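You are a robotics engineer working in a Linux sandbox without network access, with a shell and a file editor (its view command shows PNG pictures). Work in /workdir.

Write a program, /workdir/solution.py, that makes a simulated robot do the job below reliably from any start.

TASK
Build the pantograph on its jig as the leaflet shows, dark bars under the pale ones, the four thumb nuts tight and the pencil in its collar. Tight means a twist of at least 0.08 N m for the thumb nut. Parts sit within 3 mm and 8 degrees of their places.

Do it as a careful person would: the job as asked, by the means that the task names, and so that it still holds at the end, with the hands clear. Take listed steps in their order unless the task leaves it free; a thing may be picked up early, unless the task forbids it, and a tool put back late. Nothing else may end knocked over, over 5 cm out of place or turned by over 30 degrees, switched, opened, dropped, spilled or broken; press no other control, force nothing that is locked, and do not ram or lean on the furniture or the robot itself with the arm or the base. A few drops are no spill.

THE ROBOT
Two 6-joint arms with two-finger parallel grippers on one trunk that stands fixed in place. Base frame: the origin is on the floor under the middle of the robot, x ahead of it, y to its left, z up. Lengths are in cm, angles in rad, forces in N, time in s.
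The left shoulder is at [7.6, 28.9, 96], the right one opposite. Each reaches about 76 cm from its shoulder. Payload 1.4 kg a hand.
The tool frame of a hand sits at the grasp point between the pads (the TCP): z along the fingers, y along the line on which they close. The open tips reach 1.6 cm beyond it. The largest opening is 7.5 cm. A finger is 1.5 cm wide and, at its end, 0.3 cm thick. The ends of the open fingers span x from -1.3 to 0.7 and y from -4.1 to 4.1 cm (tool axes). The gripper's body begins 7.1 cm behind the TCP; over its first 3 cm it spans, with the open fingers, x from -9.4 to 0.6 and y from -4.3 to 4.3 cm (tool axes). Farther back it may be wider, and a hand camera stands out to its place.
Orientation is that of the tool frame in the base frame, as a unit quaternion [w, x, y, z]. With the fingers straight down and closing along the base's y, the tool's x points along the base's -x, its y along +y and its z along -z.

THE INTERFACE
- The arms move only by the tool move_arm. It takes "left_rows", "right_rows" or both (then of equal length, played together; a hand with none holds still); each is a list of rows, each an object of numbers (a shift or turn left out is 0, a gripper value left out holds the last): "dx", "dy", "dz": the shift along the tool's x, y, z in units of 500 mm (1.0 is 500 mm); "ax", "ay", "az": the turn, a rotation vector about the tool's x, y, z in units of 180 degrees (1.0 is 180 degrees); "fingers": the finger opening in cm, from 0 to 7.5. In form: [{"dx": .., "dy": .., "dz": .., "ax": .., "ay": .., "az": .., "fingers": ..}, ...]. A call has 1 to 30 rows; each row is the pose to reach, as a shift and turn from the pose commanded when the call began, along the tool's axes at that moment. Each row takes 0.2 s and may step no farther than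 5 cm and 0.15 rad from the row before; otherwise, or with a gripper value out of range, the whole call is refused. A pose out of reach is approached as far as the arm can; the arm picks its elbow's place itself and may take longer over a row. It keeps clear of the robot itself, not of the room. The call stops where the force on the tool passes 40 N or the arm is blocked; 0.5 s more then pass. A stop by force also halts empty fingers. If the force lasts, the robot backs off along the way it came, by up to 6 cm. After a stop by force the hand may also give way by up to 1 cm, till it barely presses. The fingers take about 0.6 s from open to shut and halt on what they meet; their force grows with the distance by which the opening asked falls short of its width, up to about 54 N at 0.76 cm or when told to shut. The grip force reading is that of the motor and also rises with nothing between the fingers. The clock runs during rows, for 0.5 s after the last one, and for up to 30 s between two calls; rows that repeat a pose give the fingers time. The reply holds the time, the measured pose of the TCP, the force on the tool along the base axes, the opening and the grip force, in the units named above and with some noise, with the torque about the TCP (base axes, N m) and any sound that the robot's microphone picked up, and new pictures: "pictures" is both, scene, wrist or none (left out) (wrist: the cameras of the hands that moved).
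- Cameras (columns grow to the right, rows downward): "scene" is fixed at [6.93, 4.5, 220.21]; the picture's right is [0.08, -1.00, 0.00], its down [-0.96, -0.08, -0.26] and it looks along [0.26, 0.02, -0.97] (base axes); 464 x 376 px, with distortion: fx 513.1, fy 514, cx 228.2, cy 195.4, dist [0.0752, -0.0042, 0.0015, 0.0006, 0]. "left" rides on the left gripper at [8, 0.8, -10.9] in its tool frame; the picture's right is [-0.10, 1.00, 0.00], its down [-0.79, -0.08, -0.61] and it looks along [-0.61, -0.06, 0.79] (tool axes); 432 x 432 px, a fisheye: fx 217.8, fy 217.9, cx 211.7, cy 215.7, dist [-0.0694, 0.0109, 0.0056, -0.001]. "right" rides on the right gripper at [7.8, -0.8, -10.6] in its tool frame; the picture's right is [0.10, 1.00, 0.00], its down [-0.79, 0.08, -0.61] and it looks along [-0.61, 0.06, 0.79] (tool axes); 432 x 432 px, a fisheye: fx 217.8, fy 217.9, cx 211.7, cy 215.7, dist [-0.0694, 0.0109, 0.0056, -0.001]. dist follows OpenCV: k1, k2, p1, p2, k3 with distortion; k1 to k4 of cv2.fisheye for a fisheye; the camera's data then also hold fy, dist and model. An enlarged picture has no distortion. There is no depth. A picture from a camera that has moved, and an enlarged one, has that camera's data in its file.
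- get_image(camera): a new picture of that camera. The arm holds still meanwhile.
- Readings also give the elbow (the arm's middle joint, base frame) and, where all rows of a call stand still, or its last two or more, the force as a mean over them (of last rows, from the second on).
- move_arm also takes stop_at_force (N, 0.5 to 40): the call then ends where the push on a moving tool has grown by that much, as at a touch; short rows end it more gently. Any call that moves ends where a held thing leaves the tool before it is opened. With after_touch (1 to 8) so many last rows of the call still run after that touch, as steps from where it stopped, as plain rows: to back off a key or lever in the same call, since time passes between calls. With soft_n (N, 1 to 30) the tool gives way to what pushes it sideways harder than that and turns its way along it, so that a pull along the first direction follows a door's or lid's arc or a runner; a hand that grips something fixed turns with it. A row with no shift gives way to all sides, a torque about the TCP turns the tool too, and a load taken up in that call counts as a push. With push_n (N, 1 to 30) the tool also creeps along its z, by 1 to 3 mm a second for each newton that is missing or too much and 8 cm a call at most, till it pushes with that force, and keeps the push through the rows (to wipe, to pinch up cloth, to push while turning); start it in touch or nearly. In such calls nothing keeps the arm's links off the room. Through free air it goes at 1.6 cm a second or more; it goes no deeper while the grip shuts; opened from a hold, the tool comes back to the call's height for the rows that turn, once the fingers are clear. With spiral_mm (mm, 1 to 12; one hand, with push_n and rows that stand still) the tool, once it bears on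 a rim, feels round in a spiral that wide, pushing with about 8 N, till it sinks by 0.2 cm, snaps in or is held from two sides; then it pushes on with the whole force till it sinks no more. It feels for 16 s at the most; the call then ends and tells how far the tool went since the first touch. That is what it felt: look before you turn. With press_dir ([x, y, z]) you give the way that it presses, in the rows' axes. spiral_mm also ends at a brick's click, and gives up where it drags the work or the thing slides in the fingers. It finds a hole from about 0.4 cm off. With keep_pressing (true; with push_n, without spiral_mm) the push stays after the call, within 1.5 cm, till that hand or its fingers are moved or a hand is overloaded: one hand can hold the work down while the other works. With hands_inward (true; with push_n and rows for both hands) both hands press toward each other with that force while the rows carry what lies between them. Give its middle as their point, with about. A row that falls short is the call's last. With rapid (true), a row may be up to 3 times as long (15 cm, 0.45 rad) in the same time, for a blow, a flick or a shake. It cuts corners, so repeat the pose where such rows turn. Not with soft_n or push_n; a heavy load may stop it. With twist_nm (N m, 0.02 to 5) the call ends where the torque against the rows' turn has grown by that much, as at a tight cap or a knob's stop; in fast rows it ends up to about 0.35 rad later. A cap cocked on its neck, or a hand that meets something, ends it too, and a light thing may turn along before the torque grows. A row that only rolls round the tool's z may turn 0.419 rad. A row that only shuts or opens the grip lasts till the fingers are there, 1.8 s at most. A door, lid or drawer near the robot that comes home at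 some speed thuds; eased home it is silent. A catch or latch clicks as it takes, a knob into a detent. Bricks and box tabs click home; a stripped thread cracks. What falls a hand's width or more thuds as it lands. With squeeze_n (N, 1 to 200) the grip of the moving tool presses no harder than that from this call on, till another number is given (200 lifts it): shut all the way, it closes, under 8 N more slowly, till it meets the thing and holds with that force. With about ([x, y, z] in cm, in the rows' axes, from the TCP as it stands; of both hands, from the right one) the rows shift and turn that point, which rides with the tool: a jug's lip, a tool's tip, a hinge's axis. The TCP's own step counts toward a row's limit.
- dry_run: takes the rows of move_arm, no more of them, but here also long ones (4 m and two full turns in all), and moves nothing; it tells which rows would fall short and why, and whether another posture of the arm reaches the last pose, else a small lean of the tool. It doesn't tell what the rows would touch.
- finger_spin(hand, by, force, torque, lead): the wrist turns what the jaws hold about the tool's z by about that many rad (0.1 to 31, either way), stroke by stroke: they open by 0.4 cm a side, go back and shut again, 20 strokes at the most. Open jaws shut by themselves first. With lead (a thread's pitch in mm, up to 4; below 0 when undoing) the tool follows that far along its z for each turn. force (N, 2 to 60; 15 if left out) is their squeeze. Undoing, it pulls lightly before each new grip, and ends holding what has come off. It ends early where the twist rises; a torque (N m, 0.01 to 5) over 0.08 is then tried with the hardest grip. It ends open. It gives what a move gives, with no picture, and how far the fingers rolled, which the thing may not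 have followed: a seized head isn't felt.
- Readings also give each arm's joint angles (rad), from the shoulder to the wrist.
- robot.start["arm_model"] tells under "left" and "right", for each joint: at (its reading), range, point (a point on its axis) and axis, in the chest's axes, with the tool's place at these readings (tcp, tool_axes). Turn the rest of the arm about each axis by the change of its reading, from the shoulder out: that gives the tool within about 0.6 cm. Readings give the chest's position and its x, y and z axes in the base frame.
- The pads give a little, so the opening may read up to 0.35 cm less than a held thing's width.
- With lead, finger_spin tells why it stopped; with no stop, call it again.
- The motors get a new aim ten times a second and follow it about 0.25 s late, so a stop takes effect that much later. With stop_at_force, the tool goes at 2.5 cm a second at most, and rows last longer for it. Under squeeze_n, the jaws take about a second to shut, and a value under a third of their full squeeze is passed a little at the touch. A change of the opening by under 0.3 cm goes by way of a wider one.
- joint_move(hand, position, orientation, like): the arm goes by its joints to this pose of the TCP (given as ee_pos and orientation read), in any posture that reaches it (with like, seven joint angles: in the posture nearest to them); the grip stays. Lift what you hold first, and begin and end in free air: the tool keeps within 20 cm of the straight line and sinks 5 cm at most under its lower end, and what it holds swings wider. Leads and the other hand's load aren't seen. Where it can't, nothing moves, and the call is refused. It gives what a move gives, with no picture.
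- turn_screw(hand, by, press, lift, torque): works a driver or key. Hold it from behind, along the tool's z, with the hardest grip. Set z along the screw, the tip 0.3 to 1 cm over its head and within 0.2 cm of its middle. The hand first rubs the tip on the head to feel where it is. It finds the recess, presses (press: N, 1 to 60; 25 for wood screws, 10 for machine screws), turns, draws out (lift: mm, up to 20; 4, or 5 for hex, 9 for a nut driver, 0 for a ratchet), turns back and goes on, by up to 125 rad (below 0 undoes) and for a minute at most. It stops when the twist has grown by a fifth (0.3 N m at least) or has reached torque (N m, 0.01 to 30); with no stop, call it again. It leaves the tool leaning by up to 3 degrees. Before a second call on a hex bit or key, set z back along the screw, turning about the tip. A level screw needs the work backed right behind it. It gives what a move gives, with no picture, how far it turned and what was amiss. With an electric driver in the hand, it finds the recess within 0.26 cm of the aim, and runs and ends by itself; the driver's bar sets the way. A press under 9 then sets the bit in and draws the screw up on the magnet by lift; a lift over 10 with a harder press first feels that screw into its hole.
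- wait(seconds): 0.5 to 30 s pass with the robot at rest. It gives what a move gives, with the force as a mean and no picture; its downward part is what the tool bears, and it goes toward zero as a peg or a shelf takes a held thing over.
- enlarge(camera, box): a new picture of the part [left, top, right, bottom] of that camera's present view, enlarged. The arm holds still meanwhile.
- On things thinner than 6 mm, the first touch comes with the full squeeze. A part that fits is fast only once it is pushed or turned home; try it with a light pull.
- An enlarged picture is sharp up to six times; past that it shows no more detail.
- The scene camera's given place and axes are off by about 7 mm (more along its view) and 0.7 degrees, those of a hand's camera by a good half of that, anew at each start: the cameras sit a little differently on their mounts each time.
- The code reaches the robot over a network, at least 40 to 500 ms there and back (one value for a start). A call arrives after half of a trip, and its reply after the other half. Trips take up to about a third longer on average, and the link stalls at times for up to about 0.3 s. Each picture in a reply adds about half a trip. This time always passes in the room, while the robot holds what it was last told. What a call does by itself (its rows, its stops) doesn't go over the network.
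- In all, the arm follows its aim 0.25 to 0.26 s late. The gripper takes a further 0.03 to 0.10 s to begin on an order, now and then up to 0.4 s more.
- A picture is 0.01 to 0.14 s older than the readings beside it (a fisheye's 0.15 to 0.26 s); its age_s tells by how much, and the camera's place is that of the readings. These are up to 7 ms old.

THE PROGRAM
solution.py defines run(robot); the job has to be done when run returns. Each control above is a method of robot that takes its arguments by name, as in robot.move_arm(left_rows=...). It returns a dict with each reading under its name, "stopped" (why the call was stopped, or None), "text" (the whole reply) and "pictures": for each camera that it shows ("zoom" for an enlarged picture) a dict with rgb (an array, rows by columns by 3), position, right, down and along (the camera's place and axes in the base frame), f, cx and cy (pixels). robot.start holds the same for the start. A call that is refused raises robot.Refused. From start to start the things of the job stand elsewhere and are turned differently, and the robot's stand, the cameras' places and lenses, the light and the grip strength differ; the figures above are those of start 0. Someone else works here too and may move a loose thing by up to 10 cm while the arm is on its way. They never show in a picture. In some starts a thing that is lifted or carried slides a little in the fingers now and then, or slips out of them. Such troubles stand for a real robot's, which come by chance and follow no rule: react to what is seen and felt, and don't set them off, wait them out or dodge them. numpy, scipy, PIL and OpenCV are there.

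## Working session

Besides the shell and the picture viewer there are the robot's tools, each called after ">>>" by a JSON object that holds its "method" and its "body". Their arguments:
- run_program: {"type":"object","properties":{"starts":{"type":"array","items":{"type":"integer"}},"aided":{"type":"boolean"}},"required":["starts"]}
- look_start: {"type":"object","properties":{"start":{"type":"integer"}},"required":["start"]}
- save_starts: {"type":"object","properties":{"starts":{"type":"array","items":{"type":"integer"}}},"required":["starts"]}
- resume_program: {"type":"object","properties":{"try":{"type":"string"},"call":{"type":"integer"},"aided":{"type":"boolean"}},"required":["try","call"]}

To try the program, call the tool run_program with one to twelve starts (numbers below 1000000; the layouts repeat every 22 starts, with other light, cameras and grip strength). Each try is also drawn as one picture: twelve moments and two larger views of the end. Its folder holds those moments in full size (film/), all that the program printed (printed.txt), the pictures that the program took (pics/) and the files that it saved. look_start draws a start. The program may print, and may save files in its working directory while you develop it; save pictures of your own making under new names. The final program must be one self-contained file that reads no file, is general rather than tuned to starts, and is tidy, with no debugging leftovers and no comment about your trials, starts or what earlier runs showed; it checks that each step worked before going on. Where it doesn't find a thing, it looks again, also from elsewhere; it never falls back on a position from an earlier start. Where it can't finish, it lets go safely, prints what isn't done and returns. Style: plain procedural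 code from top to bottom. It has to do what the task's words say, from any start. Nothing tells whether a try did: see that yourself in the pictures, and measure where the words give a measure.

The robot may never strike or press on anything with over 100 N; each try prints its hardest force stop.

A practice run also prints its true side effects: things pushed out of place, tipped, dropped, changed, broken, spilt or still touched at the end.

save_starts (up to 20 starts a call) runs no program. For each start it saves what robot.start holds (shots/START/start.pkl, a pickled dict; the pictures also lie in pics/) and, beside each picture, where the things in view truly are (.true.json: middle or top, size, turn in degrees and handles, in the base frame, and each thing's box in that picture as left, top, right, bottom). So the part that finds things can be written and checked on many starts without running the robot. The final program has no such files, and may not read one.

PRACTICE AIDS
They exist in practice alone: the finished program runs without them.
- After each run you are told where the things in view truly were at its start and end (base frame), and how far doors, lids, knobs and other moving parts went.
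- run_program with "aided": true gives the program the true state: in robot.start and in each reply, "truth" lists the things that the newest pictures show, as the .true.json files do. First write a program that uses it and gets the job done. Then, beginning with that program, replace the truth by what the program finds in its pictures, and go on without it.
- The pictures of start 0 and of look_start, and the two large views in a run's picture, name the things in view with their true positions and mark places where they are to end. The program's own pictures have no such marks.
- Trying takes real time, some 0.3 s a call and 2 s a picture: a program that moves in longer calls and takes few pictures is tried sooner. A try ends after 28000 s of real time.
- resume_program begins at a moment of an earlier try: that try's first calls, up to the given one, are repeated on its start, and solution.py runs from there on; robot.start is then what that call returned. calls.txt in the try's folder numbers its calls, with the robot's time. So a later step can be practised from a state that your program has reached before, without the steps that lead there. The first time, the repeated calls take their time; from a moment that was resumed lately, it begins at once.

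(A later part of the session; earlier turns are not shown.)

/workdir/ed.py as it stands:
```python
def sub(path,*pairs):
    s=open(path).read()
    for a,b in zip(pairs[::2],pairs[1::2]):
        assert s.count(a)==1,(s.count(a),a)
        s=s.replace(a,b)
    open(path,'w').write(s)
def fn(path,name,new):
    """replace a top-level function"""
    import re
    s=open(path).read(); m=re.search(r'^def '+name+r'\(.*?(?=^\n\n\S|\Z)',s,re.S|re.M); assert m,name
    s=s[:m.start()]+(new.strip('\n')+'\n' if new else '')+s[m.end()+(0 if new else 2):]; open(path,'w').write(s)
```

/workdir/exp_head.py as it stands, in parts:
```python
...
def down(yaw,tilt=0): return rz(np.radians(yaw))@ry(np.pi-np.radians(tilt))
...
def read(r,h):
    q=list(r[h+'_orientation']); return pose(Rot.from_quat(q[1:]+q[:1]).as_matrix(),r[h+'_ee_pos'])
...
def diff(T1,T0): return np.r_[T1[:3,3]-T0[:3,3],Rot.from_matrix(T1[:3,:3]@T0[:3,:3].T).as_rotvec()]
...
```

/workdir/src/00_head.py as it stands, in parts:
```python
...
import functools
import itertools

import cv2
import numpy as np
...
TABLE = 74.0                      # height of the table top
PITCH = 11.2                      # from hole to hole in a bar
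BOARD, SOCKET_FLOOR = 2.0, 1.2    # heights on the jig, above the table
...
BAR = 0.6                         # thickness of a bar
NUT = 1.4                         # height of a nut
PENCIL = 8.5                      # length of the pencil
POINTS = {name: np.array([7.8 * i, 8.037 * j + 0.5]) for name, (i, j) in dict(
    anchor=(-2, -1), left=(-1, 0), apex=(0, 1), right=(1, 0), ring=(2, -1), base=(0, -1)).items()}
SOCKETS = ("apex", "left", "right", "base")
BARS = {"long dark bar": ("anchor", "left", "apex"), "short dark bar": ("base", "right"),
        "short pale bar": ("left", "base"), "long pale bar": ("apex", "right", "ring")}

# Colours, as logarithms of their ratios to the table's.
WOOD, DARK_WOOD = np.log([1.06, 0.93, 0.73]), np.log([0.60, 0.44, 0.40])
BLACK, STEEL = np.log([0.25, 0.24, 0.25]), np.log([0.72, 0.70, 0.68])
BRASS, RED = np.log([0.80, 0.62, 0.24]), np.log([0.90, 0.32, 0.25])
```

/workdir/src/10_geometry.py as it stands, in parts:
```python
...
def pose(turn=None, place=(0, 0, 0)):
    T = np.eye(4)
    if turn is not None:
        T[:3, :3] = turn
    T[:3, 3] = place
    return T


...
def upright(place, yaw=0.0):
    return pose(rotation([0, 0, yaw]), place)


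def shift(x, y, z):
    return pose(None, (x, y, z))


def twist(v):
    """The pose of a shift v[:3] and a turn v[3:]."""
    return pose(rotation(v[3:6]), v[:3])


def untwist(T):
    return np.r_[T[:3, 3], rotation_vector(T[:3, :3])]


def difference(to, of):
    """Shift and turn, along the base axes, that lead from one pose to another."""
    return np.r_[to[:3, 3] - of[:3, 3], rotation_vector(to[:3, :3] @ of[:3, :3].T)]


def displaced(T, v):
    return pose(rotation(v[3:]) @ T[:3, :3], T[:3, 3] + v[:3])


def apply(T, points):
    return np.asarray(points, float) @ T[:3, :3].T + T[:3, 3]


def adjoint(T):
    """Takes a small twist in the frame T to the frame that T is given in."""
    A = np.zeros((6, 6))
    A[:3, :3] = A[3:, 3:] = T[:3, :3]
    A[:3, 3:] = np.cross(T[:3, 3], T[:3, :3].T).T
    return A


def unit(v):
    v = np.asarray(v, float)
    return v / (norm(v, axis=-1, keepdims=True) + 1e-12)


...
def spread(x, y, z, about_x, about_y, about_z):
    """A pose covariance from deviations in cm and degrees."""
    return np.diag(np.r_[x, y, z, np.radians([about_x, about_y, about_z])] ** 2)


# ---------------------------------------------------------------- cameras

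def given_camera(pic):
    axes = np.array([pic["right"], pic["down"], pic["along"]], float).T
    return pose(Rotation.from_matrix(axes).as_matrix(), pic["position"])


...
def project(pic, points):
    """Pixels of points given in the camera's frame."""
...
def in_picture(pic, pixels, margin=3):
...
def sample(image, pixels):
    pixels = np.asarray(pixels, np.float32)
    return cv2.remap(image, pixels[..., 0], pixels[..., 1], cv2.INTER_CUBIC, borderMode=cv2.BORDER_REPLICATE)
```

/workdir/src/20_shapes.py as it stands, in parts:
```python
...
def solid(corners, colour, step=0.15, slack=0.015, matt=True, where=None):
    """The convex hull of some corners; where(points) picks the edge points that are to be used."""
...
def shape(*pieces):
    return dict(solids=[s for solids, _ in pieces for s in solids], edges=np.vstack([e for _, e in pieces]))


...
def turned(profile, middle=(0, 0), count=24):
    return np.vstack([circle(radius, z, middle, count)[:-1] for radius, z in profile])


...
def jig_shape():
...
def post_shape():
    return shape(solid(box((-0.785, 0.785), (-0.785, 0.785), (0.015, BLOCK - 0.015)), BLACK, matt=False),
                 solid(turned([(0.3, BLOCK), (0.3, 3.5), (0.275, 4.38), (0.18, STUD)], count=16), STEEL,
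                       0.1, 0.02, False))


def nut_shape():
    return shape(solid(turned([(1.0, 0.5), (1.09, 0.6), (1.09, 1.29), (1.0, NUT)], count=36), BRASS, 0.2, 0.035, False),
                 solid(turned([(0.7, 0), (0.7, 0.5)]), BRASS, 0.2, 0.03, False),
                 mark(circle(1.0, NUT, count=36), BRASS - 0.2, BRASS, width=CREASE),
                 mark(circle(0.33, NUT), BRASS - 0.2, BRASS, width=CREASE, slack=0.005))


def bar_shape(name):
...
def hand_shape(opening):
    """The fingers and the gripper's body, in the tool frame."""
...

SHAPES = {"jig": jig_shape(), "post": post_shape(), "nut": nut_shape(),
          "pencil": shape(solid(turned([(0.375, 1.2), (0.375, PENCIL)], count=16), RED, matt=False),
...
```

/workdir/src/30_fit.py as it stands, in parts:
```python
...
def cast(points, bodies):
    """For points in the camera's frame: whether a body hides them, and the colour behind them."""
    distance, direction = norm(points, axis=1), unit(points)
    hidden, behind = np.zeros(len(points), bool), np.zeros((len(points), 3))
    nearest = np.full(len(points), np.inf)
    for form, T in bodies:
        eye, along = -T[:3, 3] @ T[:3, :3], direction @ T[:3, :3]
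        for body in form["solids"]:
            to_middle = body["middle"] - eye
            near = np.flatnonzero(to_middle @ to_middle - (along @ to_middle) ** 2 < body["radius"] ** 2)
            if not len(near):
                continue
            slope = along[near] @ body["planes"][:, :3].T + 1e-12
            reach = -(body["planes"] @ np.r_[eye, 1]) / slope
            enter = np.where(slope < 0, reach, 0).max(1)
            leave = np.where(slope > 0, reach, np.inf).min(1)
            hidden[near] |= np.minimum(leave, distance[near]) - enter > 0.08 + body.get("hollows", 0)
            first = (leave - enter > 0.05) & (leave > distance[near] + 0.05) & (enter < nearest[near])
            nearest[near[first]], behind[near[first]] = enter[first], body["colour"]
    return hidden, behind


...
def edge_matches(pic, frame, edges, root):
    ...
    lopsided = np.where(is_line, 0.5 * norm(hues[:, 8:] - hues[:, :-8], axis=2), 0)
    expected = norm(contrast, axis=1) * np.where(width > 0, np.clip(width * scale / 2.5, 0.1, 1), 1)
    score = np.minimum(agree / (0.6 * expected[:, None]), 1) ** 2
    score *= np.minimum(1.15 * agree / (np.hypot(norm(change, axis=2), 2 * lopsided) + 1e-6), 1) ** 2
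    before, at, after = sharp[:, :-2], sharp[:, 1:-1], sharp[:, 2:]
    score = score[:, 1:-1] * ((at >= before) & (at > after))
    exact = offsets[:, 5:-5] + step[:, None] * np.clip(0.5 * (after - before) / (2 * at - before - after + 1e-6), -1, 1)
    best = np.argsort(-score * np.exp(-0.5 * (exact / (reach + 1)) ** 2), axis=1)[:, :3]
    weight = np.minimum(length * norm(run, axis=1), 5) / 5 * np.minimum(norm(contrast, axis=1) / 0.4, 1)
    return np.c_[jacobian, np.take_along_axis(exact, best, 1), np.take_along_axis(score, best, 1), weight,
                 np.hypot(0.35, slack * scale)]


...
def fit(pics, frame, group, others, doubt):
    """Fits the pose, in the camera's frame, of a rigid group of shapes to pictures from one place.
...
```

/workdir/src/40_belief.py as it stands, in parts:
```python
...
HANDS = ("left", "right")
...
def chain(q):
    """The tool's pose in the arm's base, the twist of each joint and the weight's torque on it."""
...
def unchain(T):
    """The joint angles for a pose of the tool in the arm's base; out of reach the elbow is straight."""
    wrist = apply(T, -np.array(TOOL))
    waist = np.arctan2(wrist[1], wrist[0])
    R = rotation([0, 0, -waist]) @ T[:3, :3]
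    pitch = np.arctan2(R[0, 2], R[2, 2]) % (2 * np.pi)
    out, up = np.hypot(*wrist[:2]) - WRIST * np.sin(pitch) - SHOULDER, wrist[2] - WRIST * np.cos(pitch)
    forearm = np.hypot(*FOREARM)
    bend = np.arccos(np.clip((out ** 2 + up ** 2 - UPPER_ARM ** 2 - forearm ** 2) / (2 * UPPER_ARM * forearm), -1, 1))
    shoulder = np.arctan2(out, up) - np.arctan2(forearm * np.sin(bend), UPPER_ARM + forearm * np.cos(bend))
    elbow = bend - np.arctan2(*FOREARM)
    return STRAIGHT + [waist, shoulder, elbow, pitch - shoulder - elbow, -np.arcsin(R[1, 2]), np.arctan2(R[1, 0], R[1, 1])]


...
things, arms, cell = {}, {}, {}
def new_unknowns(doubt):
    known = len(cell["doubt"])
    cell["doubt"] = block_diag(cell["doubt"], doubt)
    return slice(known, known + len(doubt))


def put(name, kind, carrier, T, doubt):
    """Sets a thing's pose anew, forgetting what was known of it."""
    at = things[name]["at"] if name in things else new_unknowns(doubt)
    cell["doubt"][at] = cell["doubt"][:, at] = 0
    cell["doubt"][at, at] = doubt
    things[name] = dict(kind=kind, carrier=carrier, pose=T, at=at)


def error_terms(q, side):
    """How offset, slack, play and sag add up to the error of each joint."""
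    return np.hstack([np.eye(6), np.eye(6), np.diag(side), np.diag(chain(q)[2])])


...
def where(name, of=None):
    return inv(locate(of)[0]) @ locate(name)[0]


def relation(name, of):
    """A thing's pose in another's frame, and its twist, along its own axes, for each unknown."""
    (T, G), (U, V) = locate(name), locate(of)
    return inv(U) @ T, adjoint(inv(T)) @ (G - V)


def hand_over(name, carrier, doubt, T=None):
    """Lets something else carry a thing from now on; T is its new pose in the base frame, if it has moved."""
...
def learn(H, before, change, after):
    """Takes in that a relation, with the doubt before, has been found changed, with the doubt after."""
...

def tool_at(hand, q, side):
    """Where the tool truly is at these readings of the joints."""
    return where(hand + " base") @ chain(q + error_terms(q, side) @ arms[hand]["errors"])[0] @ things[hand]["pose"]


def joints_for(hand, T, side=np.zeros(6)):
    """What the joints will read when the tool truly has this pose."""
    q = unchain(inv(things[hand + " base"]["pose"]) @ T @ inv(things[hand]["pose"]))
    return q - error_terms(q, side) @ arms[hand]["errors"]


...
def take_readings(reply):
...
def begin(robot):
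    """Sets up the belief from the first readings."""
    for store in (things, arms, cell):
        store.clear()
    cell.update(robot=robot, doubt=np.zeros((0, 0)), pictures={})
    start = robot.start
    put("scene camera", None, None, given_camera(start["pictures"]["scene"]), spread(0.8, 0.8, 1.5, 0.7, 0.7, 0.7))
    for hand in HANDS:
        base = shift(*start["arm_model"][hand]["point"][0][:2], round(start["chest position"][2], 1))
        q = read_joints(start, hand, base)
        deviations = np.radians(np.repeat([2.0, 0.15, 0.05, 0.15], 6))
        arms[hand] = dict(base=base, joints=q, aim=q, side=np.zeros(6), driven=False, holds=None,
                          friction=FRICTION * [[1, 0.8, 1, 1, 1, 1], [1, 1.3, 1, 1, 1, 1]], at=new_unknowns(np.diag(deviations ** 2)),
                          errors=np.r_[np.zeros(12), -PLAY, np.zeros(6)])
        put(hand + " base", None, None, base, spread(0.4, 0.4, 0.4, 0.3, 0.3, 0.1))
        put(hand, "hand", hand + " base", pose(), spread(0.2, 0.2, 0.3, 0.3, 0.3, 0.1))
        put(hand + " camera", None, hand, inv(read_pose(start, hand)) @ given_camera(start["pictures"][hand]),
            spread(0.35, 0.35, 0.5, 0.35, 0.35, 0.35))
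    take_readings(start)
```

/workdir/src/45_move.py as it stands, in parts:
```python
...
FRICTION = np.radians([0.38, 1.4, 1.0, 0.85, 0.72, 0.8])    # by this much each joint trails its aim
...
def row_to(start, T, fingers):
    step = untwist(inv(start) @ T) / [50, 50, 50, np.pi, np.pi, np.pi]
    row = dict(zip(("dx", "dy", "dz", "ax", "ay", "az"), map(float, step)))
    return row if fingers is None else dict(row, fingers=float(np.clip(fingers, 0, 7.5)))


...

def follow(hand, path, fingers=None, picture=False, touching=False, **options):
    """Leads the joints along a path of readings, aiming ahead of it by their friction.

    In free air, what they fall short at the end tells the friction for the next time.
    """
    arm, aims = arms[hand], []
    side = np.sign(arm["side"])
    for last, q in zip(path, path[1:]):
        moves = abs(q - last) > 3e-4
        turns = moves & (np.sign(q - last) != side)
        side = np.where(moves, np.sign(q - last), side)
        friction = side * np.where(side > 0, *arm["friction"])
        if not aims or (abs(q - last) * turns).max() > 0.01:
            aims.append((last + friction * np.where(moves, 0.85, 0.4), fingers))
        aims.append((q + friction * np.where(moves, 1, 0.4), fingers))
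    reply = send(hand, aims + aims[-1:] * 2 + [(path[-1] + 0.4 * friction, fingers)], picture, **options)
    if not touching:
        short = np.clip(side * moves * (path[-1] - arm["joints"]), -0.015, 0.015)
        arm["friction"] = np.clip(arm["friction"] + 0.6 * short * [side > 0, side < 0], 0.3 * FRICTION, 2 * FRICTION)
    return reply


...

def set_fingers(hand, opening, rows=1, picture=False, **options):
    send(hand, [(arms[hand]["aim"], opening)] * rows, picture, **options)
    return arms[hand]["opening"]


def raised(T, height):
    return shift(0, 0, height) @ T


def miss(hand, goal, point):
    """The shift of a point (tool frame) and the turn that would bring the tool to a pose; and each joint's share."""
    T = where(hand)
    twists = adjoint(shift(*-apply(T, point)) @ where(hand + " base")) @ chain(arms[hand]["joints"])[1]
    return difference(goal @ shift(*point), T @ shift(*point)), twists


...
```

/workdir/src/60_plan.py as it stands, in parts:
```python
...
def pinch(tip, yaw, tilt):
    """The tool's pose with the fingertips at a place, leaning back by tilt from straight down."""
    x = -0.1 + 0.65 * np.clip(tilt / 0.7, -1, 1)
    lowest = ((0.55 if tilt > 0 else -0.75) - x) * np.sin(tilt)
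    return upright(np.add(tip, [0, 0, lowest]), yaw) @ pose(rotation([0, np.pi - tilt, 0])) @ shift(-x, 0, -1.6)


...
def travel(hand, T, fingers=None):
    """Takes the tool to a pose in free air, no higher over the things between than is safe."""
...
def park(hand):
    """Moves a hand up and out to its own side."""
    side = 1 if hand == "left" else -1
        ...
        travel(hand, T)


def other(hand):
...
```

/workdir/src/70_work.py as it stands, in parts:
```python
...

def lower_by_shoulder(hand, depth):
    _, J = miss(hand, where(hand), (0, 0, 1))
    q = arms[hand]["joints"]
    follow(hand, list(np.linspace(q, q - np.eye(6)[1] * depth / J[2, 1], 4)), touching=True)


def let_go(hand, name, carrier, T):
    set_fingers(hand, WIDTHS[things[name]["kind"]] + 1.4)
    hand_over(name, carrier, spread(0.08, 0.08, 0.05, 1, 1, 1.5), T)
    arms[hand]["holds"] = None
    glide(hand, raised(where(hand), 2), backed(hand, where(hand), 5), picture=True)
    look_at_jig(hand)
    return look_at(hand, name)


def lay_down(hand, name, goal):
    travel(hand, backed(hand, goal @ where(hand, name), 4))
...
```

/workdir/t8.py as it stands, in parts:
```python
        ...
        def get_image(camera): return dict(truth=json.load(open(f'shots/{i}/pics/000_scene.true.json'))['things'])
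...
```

View /workdir/tmp/a.png

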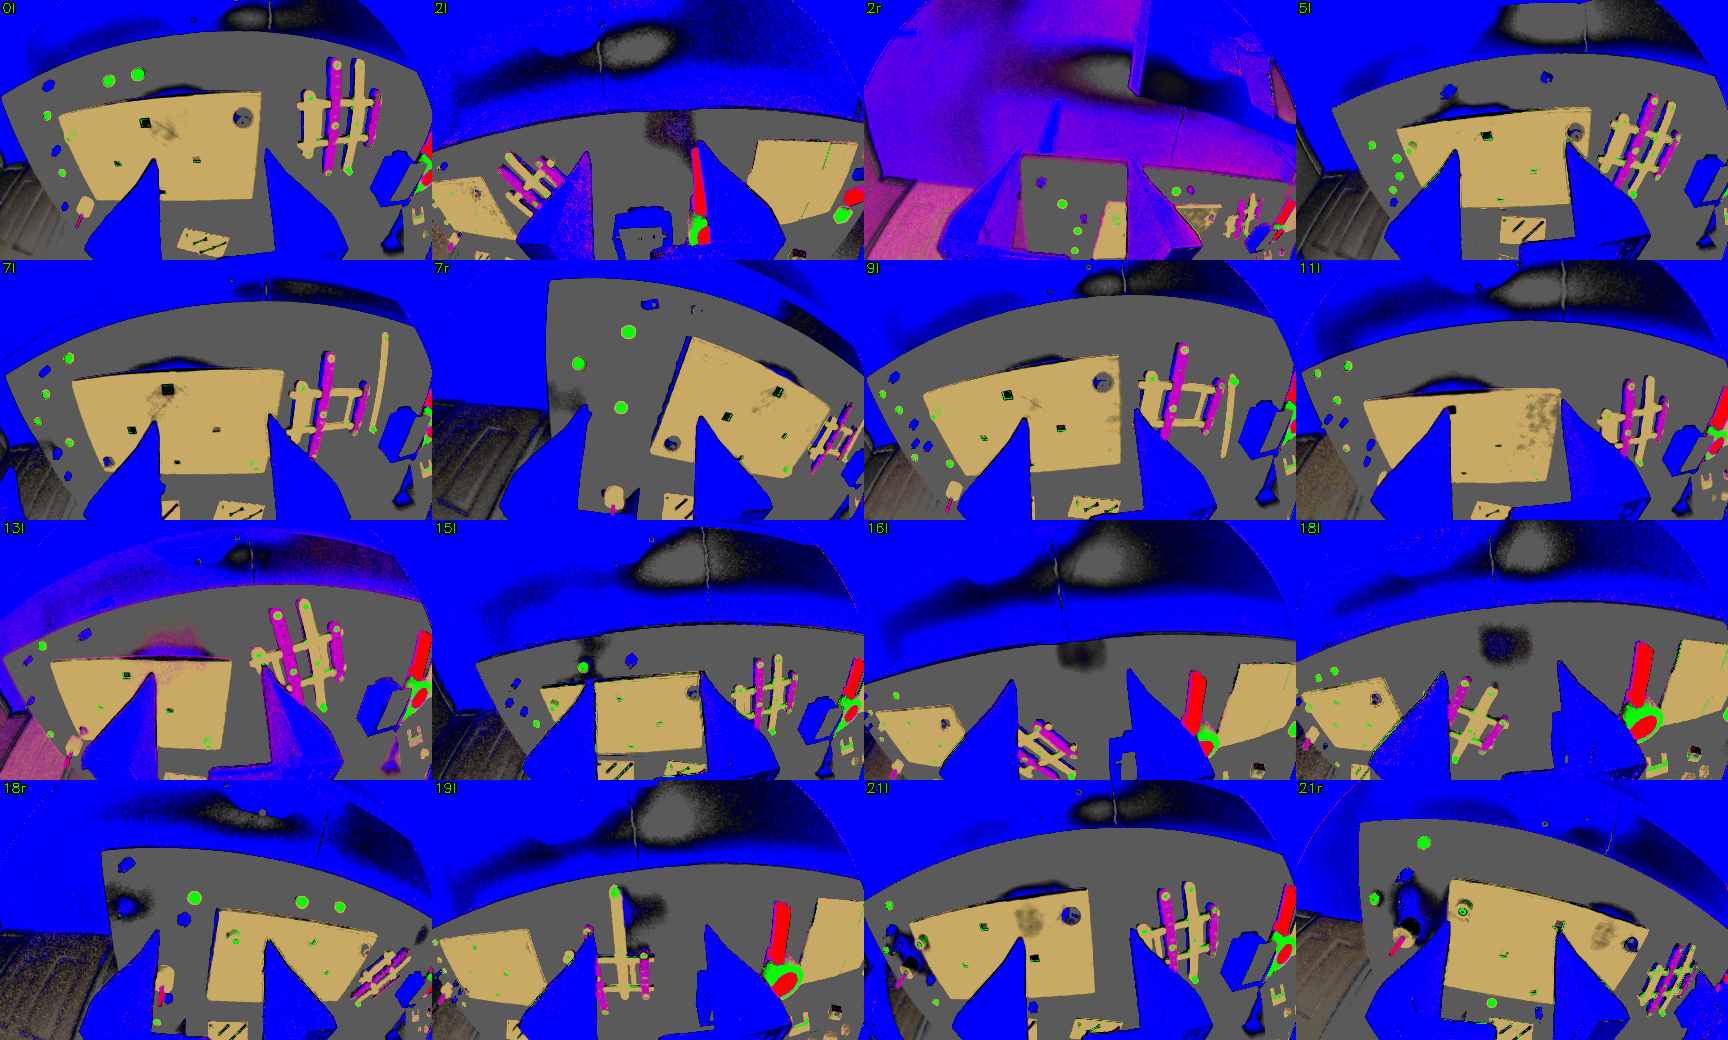

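```bash
cd /workdir; cp -r src tmp/src_011; python3 - <<'E'
from ed import *
sub('src/00_head.py','import itertools\n','import itertools\nimport time\n',
'''
# Colours, as''','''STEPS = ([("post", (point,)) for point in SOCKETS] + list(BARS.items())
         + [("nut", (point,)) for point in SOCKETS] + [("pencil", ("ring",))])
WIDTHS = {"post": 1.6, "nut": 2.2, "pencil": 0.75, **dict.fromkeys(BARS, 2.0)}

# Colours, as''')
open('src/00_head.py','a').write('''

class Mishap(Exception):
    """A step didn't work as it should."""


def expect(condition, trouble):
    if not condition:
        raise Mishap(trouble)
''')
sub('src/10_geometry.py','''

# ---------------------------------------------------------------- cameras''','''

def along_axes(T, doubt):
    """A pose covariance along the axes of the pose T."""
    turn = block_diag(T[:3, :3], T[:3, :3])
    return turn.T @ doubt @ turn


# ---------------------------------------------------------------- cameras''')
s=open('src/20_shapes.py').read()
s=s[:s.index('SHAPES = {')]+'''def pencil_shape(foot):
    return shape(solid(turned([(0.375, foot + 1.2), (0.375, foot + PENCIL)], count=16), RED, matt=False),
                 solid(turned([(0.03, foot), (0.37, foot + 1.2)], count=16), WOOD, slack=0.05))


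def block_shape(*contents):
    return shape(solid(turned([(2.19, 0), (2.19, 3.98)], count=36), WOOD, 0.3, 0.03),
                 *[(form["solids"], form["edges"]) for form in contents])


SHAPES = {"jig": jig_shape(), "post": post_shape(), "nut": nut_shape(), "pencil": pencil_shape(0),
          "block": block_shape(), "pencil in block": block_shape(pencil_shape(0.5)),
          **{name: bar_shape(name) for name in BARS}}

# The poses in which a part rests on a level surface: upright, on its side (along x) and upside down.
RESTS = {"post": [pose(), twist([-1.3, 0, 0.785, 0, np.pi / 2, 0])],
         "nut": [pose(), twist([-0.95, 0, 1.1, 0, np.pi / 2, 0]), twist([0, 0, NUT, 0, np.pi, 0])],
         "pencil": [twist([-5.5, 0, 0.375, 0, np.pi / 2, 0])],
         **{kind: [pose()] for kind in ("jig", "pencil in block", *BARS)}}
'''
open('src/20_shapes.py','w').write(s)
sub('src/30_fit.py','''    for form, T in bodies:
''','''    for index, (form, T) in enumerate(bodies):
''','''> 0.08 + body.get("hollows", 0)''','''> 0.08 + body.get("hollows", 0) * (index == 0)''',
'''    weight = np.minimum(length * norm(run, axis=1), 5) / 5 * np.minimum(norm(contrast, axis=1) / 0.4, 1)
''','''    weight = np.minimum(length * norm(run, axis=1), 5) / 5 * np.minimum(norm(contrast, axis=1) / 0.4, 1)
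    weight *= np.where(width > 0, np.minimum(width * scale / 0.35, 1), 1)
''')
sub('src/40_belief.py','''    at = things[name]["at"] if name in things else new_unknowns(doubt)
''','''    if name not in cell["unknowns"]:
        cell["unknowns"][name] = new_unknowns(doubt)
    at = cell["unknowns"][name]
''','''def error_terms(q, side):''','''def loosen(name, doubt):
    """Allows for a thing having moved a little."""
    at = things[name]["at"]
    cell["doubt"][at, at] += doubt


def forget(name):
    """Drops a part from the belief, noting where to begin the search for it."""
    cell["last seen"] = where(name)[:2, 3]
    cell["mounted"] = {step: part for step, part in cell["mounted"].items() if part != name}
    cell["tight"].discard(name)
    del things[name]


def error_terms(q, side):''','''def tool_at(hand, q, side):''','''def tell(name, of, T, doubt):
    """Takes in that a thing has about the pose T in another's frame."""
    frame, H = relation(name, of)
    before = H @ cell["doubt"] @ H.T + 1e-9 * np.eye(6)
    after = inv(inv(before) + inv(doubt))
    learn(H, before, after @ inv(doubt) @ untwist(inv(frame) @ T), after)


def tool_at(hand, q, side):''',
'''    cell.update(robot=robot, doubt=np.zeros((0, 0)), pictures={})
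    start = robot.start
    put("scene camera", None, None, given_camera(start["pictures"]["scene"]), spread(0.8, 0.8, 1.5, 0.7, 0.7, 0.7))
''','''    cell.update(robot=robot, doubt=np.zeros((0, 0)), unknowns={}, pictures={}, mounted={}, tight=set(), used={},
                rejected=[], table=np.zeros((2, *CELLS)))
    start = robot.start
''')
fn('src/45_move.py','send','''
def send(hand, aims, **options):
    """Plays a list of (joint aims, finger opening or None), one row each unless a step is too long."""
    arm, rows = arms[hand], []
    last, longest = arm["aim"], 3 if options.get("rapid") else 1
    for q, fingers in aims:
        poses = [chain(last + (q - last) * k / 4)[0] for k in range(5)]
        steps = np.array([difference(b, a) for a, b in zip(poses, poses[1:])]) * 4 / longest
        count = 1 + int(max(norm(steps[:, :3], axis=1).max() / 4.5, norm(steps[:, 3:], axis=1).max() / 0.14))
        rows += [(last + (q - last) * k / count, fingers) for k in range(1, count + 1)]
        last = q
    cell["pictures"].clear()
    while rows:
        start = chain(arm["aim"])[0]
        count = len(list(itertools.takewhile(lambda row: abs(row[0] - arm["aim"]).sum() < 3, rows[:30])))
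        part, rows = rows[:count], rows[count:]
        reply = cell["robot"].move_arm(**{hand + "_rows": [row_to(start, chain(q)[0], fingers) for q, fingers in part]},
                                       **options)
        arm.update(aim=part[-1][0], driven=True)
        take_readings(reply)
        if reply["stopped"]:
            arm["aim"] = arm["joints"]
            expect("twist_nm" in options and "twist" in reply["stopped"], reply["stopped"])
            break
    return reply
''')
sub('src/45_move.py','fingers=None, picture=False, touching=False','fingers=None, touching=False','fingers)], picture, **options)','fingers)], **options)')
fn('src/45_move.py','straight','''
def through(hand, poses):
    """The joints' readings as the tool passes through some poses, without the first."""
    plain = np.array([joints_for(hand, T) for T in poses])
    return [joints_for(hand, T, side) for T, side in zip(poses[1:], np.sign(np.diff(plain, axis=0)))]


def straight(hand, start, end, step):
    change = difference(end, start)
    count = 1 + int(max(norm(change[:3]) / step, norm(change[3:]) / 0.1))
    return through(hand, [displaced(start, change * k / count) for k in range(count + 1)])
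''')
fn('src/45_move.py','set_fingers','''
def shut(hand, force):
    send(hand, [(arms[hand]["aim"], 0)] * 2, squeeze_n=force)


def release(hand, opening):
    """Takes the strain out of the arm, then opens the fingers."""
    q = arms[hand]["joints"]
    send(hand, [(q, None), (q, opening)])
''')
open('src/45_move.py','a').write('''

def lower_by_shoulder(hand, depth):
    """Lowers the tool while friction keeps all other joints just where they are."""
    _, J = miss(hand, where(hand), (0, 0, 1))
    q = arms[hand]["joints"]
    follow(hand, list(np.linspace(q, q - np.eye(6)[1] * depth / J[2, 1], 4)), touching=True)


def rock(hand):
    """Rocks the wrist while the shoulder presses lightly, so that a part slides off the edge it has met."""
    middle = arms[hand]["aim"] + FRICTION * [0, 0.7, 0, 0, 0, 0]
    swing = (FRICTION + np.radians(1.3)) * [0, 0, 0, 1, 1, 1]
    rates = 2 * np.pi / np.array([1, 1, 1, 6, 4, 9])
    send(hand, [(middle + swing * np.sin(rates * k) * min(1, k / 5, (18 - k) / 6), None) for k in range(19)])
''')
E
cat > src/50_look.py <<'E'


# ---------------------------------------------------------------- looking

SEEN = 0.35    # the share of a thing's edges that must be met for it to count as seen


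def shape_of(name):
    kind = things[name]["kind"]
    return hand_shape(round(arms[name]["opening"], 2)) if kind == "hand" else SHAPES.get(kind)


def picture(hand, box=None):
    """What a hand's camera sees, or a box of that enlarged, once the arm has come to rest."""
    if not cell["pictures"]:
        time.sleep(0.25)
    if (hand, box) not in cell["pictures"]:
        robot = cell["robot"]
        reply = robot.enlarge(camera=hand, box=list(box)) if box else robot.get_image(camera=hand)
        cell["pictures"][hand, box] = reply["pictures"]["zoom" if box else hand]
    return cell["pictures"][hand, box]


def close_up(hand, place, radius):
    """An enlarged picture round a place in the base frame, in a list that is empty if it is out of view."""
    lens = cell["robot"].start["pictures"][hand]
    point = apply(inv(where(hand + " camera")), place)
    pixel, size = project(lens, point), np.array(lens["rgb"].shape[1::-1])
    if point[2] < 1 or not in_picture(lens, pixel):
        return []
    half = np.clip(lens["f"] * radius / norm(point) / size[0], 1 / 12, 1 / 4) * size
    middle = np.clip(pixel, half, size - half)
    return [picture(hand, tuple(np.r_[middle - half, middle + half].astype(int).tolist()))]


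def match(hand, name, pics, moved=0.0):
    """Fits a thing to pictures. Gives the share of its edges that are met, and what could be learnt."""
    frame, H = relation(name, hand + " camera")
    view = unit(frame[:3, 3]) @ frame[:3, :3]
    noise = spread(0.012, 0.012, 0.012, 0.1, 0.1, 0.05)
    if things[name]["kind"] in ("jig", *BARS):
        noise[:3, :3] += np.outer(view, view) * (0.003 * norm(frame[:3, 3])) ** 2
    else:
        noise += block_diag(np.outer(view, view) * (0.01 * norm(frame[:3, 3])) ** 2, np.eye(3) * 0.007 ** 2)
    before = H @ cell["doubt"] @ H.T + noise + moved
    to_camera = inv(where(hand + " camera"))
    others = [(shape_of(body), to_camera @ where(body)) for body in things if body != name and shape_of(body)]
    found, after, met = fit(pics, frame, [(shape_of(name), pose())], others, before) if pics else (frame, before, 0.0)
    return met, (H, before, untwist(inv(frame) @ found), after)


def stray(name):
    """The doubt about a thing that may have slid in the fingers, or have been nudged where it lies."""
    thing = things[name]
    if thing["carrier"] in arms:
        to_pads = adjoint(inv(thing["pose"]) @ shift(0, 0, 1.2))
        return to_pads @ spread(0.15, 0.01, 0.15, 0.3, 3, 0.3) @ to_pads.T
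    level = thing["kind"] == "jig"
    return spread(0.2, 0.2, 0.01, 0.02, 0.02, 0.7) if level else along_axes(where(name), spread(0.2, 0.2, 0.03, 0.5, 0.5, 3))


def observe(hand, name, pics, strays=(0, 1, 4)):
    """Learns a thing's pose from pictures, allowing that it has moved if it fits clearly better so. Is it seen?"""
    fits = []
    for size in strays:
        moved = stray(name) * size ** 2
        met, lesson = match(hand, name, pics, moved)
        surprise = lesson[2] @ inv(lesson[1]) @ lesson[2]
        fits.append((met - 0.06 * len(fits) - 0.004 * max(surprise - 20, 0), moved, lesson))
    score, moved, lesson = max(fits, key=lambda option: option[0])
    if score > SEEN:
        loosen(name, moved)
        learn(*lesson)
    return score > SEEN


def pictures_of(hand, name):
    """The pictures that show a thing best from where a hand is."""
    kind = things[name]["kind"]
    if kind == "jig":
        return [picture(hand)] + close_up(hand, where(name)[:3, 3], 16)
    if kind in BARS:
        near = np.clip(where(hand, name)[0, 3], -PITCH / 2, PITCH / 2) * (len(BARS[kind]) > 2)
        return [picture(hand)] + close_up(hand, apply(where(name), (near, 0, BAR)), 8)
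    height, radius = {"post": (2.2, 3.2), "nut": (0.8, 2.6)}.get(kind, (4.5, 5.5))
    return close_up(hand, apply(where(name), (0, 0, height)), radius)


def look_at(hand, name, **options):
    return observe(hand, name, pictures_of(hand, name), **options)


def look_round(hand, point=None):
    """Takes the hand's bearings from the jig, with a close-up of one point, and notes where the table is bare."""
    pics = close_up(hand, apply(where("jig"), [*POINTS[point], BOARD]), 3.5) if point else []
    seen = observe(hand, "jig", [picture(hand)] + pics)
    if seen:
        maps, weight = from_above(hand, TABLE)
        cell["table"] += [maps["table"] * weight, weight]
    return seen
E
cat > src/55_find.py <<'E'


# ---------------------------------------------------------------- finding things

GRID, CORNER, CELLS = 0.25, np.array([5.0, -85.0]), (320, 680)    # a map of the table, seen from above
PLACES = CORNER + GRID * np.moveaxis(np.indices(CELLS), 0, 2)

# How things look from above: their material, and the length, width and height of the patch that it makes.
PATCHES = {"jig": ("wood", 37, 23, BOARD), "long dark bar": ("dark", 24.9, 2, BAR), "long pale bar": ("wood", 24.9, 2, BAR),
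           "short dark bar": ("dark", 13.7, 2, BAR), "short pale bar": ("wood", 13.7, 2, BAR),
           "pencil in block": ("red", 4, 0.8, 6.5), "pencil": ("red", 7, 0.7, 0.4),
           "post": ("black", 2.6, 1.8, 1.1), "nut": ("brass", 2, 2, 1.0)}
LOOKOUTS = [(0, 0), (0, -28), (0, 28), (-14, -12), (-14, 12), (12, -14), (12, 14), (-14, -36), (12, -36), (-14, 40), (12, 40)]


def map_cells(points):
    return tuple(np.clip(np.round((points[..., :2] - CORNER) / GRID), 0, np.subtract(CELLS, 1)).astype(int).T)


def paint(image, corners, value):
    """Fills the convex outline of some places on a map."""
    cv2.fillConvexPoly(image, cv2.convexHull(np.round((corners[:, 1::-1] - CORNER[::-1]) / GRID).astype(np.int32)), value)


def disc(radius):
    return cv2.getStructuringElement(cv2.MORPH_ELLIPSE, (2 * round(radius / GRID) + 1,) * 2)


def onto_level(eye, points, level):
    """Where the lines of sight through some points meet a level."""
    return eye + (points - eye) * (eye[2] - level) / np.maximum(eye[2] - points[..., 2:], 0.3)


def ramp(x, nothing, full):
    return np.clip((x - nothing) / (full - nothing), 0, 1)


def from_above(hand, level):
    """Maps of the materials that a hand's camera sees, and of how well it sees each place past the known things."""
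    pic, camera = picture(hand), where(hand + " camera")
    eye = camera[:3, 3]
    pixels = project(pic, apply(inv(camera), np.dstack([PLACES, np.full(CELLS, level)])))
    slant = np.arctan2(norm(PLACES - eye[:2], axis=2), eye[2] - level)
    covered = np.zeros(CELLS, np.uint8)
    for name in filter(shape_of, things):
        for body in shape_of(name)["solids"][name == "jig":]:
            paint(covered, onto_level(eye, apply(where(name), body["corners"]), level), 1)
    weight = in_picture(pic, pixels) * ramp(slant, 1.15, 0.7) * (cv2.dilate(covered, disc(0.4)) == 0)
    logs = np.log(sample(pic["rgb"], pixels) + 10.0)
    seen = logs[in_picture(pic, pixels) & (slant < 1.45)]
    if len(seen) < 100:
        return dict.fromkeys(("table", *(patch[0] for patch in PATCHES.values())), 0 * weight), 0 * weight
    lightest = seen[seen[:, 2] > np.percentile(seen[:, 2], 97) - 0.3]
    unclipped = lightest[lightest[:, 0] <= max(np.log(255), np.percentile(lightest[:, 0], 10))]
    red, green, blue = np.moveaxis(logs - np.median(unclipped, 0), 2, 0)
    light, warmth, yellow = (red + green + blue) / 3, red - blue, 2 * green - red - blue
    return dict(table=ramp(warmth, 0.25, 0.12) * ramp(light, -0.65, -0.45),
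                wood=ramp(warmth, 0.12, 0.25) * ramp(red, -0.8, -0.5) * ramp(yellow, -0.15, -0.03),
                dark=ramp(warmth, 0.1, 0.25) * ramp(light, -0.3, -0.5) * ramp(yellow, 0.05, -0.08),
                black=ramp(light, -0.55, -1.0) * ramp(warmth, 0.4, 0.2),
                brass=ramp(warmth, 0.55, 0.8) * ramp(yellow, -0.05, 0.15),
                red=ramp(warmth, 0.3, 0.6) * ramp(yellow, -0.22, -0.4)), weight


def patches(hand, kind):
    """Places on the lines of sight to patches that look like a thing, with their directions; the best first."""
    material, length, width, height = PATCHES[kind]
    level = TABLE + height + (kind in BARS)
    maps, weight = from_above(hand, level)
    image = (maps[material] * (weight > 0)).astype(np.float32)
    rim = 2.0 if kind == "jig" else 1.0
    size = round((np.hypot(length, width) / 2 + 1.5 * rim) / GRID)
    x, y = np.mgrid[-size:size + 1, -size:size + 1] * GRID
    yaws = np.linspace(0, np.pi, int(min(2 * length, 45)), endpoint=False)
    scores = []
    for yaw in yaws:
        out = np.maximum(abs(x * np.cos(yaw) + y * np.sin(yaw)) - length / 2, abs(y * np.cos(yaw) - x * np.sin(yaw)) - width / 2)
        inside, around = out <= 0, (out > 0.2) & (out < rim)
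        scores.append(cv2.filter2D(image, -1, inside / inside.sum() - 1.5 * around / around.sum()))
    best, found = np.max(scores, 0), []
    best[np.min([norm(PLACES - arm["base"][:2, 3], axis=2) for arm in arms.values()], 0) > 76] = 0
    while best.max() > 0.3 and len(found) < (6 if kind in ("post", "nut") else 3):
        at = np.unravel_index(best.argmax(), CELLS)
        found.append((np.r_[PLACES[at], level], yaws[np.argmax([score[at] for score in scores])]))
        best[norm(PLACES - PLACES[at], axis=2) < max(2.4, width / 2, length * (material == "red"))] = 0
    return found


def on_board(places, margin=0.0):
    return (abs(apply(inv(where("jig")), places)[..., :2]) < np.subtract([18.5, 11.5], margin)).all()


def guesses(kind, eye, place, yaw):
    """The poses that a thing may have if it makes a patch at a place, and the doubt about each."""
    height = PATCHES[kind][3]
    if kind == "jig" or kind in BARS:
        doubt = spread(9, 9, 0.01, 0.05, 0.05, 5) if kind == "jig" else spread(9, 9, 1, 1, 1, 3)
        turns = (0, np.pi) if kind in ("jig", "long pale bar") else (0,)
        return [(upright(place - [0, 0, height], yaw + turn), doubt) for turn in turns]
    level = TABLE + BOARD * on_board(onto_level(eye, place, TABLE + BOARD + height))
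    foot = onto_level(eye, place, level + height) - [0, 0, height]
    poses = []
    for rest in RESTS[kind]:
        turns = range(0, 360, 30) if abs(rest[2, 2]) < 0.5 else (0, 30, 60) if kind == "post" else (0,)
        poses += [upright(foot, yaw + np.radians(turn)) @ rest for turn in turns]
    return [(T, along_axes(T, spread(9, 9, 0.02, 0.2, 0.2, 10))) for T in poses]


def suppose(hand, name, kind, T, doubt):
    """Puts a thing into the belief, on the line of sight from a hand's camera."""
    put(name, kind, None, T, doubt)
    frame = where(name, hand + " camera")
    view = unit(frame[:3, 3]) @ frame[:3, :3]
    across = 1.5 if kind == "jig" else 0.3 if kind in ("post", "nut") else 0.6
    tell(name, hand + " camera", frame, block_diag(np.eye(3) * across ** 2 + np.outer(view, view) * 1e3, np.eye(3) * 10))


def identify(hand, name, kind, place, yaw):
    """Takes a close look at a patch and, if it is the thing, keeps that in the belief."""
    options = guesses(kind, where(hand + " camera")[:3, 3], place, yaw)
    earlier = things.get(name)
    suppose(hand, name, kind, *options[0])
    pics, shares = pictures_of(hand, name), []
    for option in options:
        suppose(hand, name, kind, *option)
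        shares.append(match(hand, name, pics)[0] - 0.05 * (option[0][2, 2] < 0.5))
    suppose(hand, name, kind, *options[np.argmax(shares)])
    if max(shares) > 0.45 and observe(hand, name, pics, (0,)):
        return True
    if earlier:
        put(name, kind, None, earlier["pose"], spread(1, 1, 0.01, 0.05, 0.05, 2))
    else:
        del things[name]
    return False


def missing():
    """The parts that aren't known to be anywhere, as pairs of a name and a kind."""
    parts = [(bar, bar) for bar in sorted(BARS)] + [("pencil", "pencil in block"), ("pencil", "pencil")]
    parts += [(f"{kind} {k}", kind) for kind in ("post", "nut") for k in range(len(SOCKETS))]
    return [(name, kind) for name, kind in parts if name not in things]


def discover(hand):
    """Looks for all missing parts in a hand's view."""
    for kind in dict.fromkeys(kind for _, kind in missing()):
        for place, yaw in patches(hand, kind):
            name = next((name for name, other in missing() if other == kind), None)
            tries = sum(other == kind and norm(place - spot) < 2 for other, spot in cell["rejected"])
            if name is None or tries > 1:
                continue
            if not identify(hand, name, kind, place, yaw):
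                cell["rejected"].append((kind, place))
            elif kind == "pencil in block":
                put("block", "block", name, pose(), spread(0.1, 0.1, 0.01, 0.1, 0.1, 0.1))
                hand_over("block", None, 0)
                things[name]["kind"] = "pencil"
                hand_over(name, None, spread(0.05, 0.05, 0.03, 1, 1, 0), raised(where(name), 0.5))


def overlook(place, hand=None):
    """Brings the camera of the nearer hand to where it sees the table round a place. Gives the hand."""
    hand = hand or min(HANDS, key=lambda hand: norm(place - arms[hand]["base"][:2, 3]))
    base = arms[hand]["base"][:2, 3]
    away = np.clip(place, [25, -60], [70, 60]) - base
    tip = base + unit(away) * np.clip(norm(away) - 6, 26, 48)
    park(other(hand))
    travel(hand, pinch([*tip, TABLE + 19], np.arctan2(away[1], away[0]), 0.3), None if arms[hand]["holds"] else 7.5)
    return hand


def find_jig(near):
    for offset, by in itertools.product(LOOKOUTS[:5], (None, *HANDS)):
        if by is None or offset == (0, 0):
            hand = overlook(near + offset, by)
            if any(identify(hand, "jig", "jig", place, yaw) for place, yaw in patches(hand, "jig")):
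                return
    raise Mishap("the jig isn't to be seen")


def search(near, found):
    """Looks over the table from one place after another till found() holds."""
    cell["rejected"].clear()
    for offset in LOOKOUTS:
        if found():
            break
        hand = overlook(near + offset)
        look_round(hand)
        discover(hand)
E
```

```text
(no output)
```

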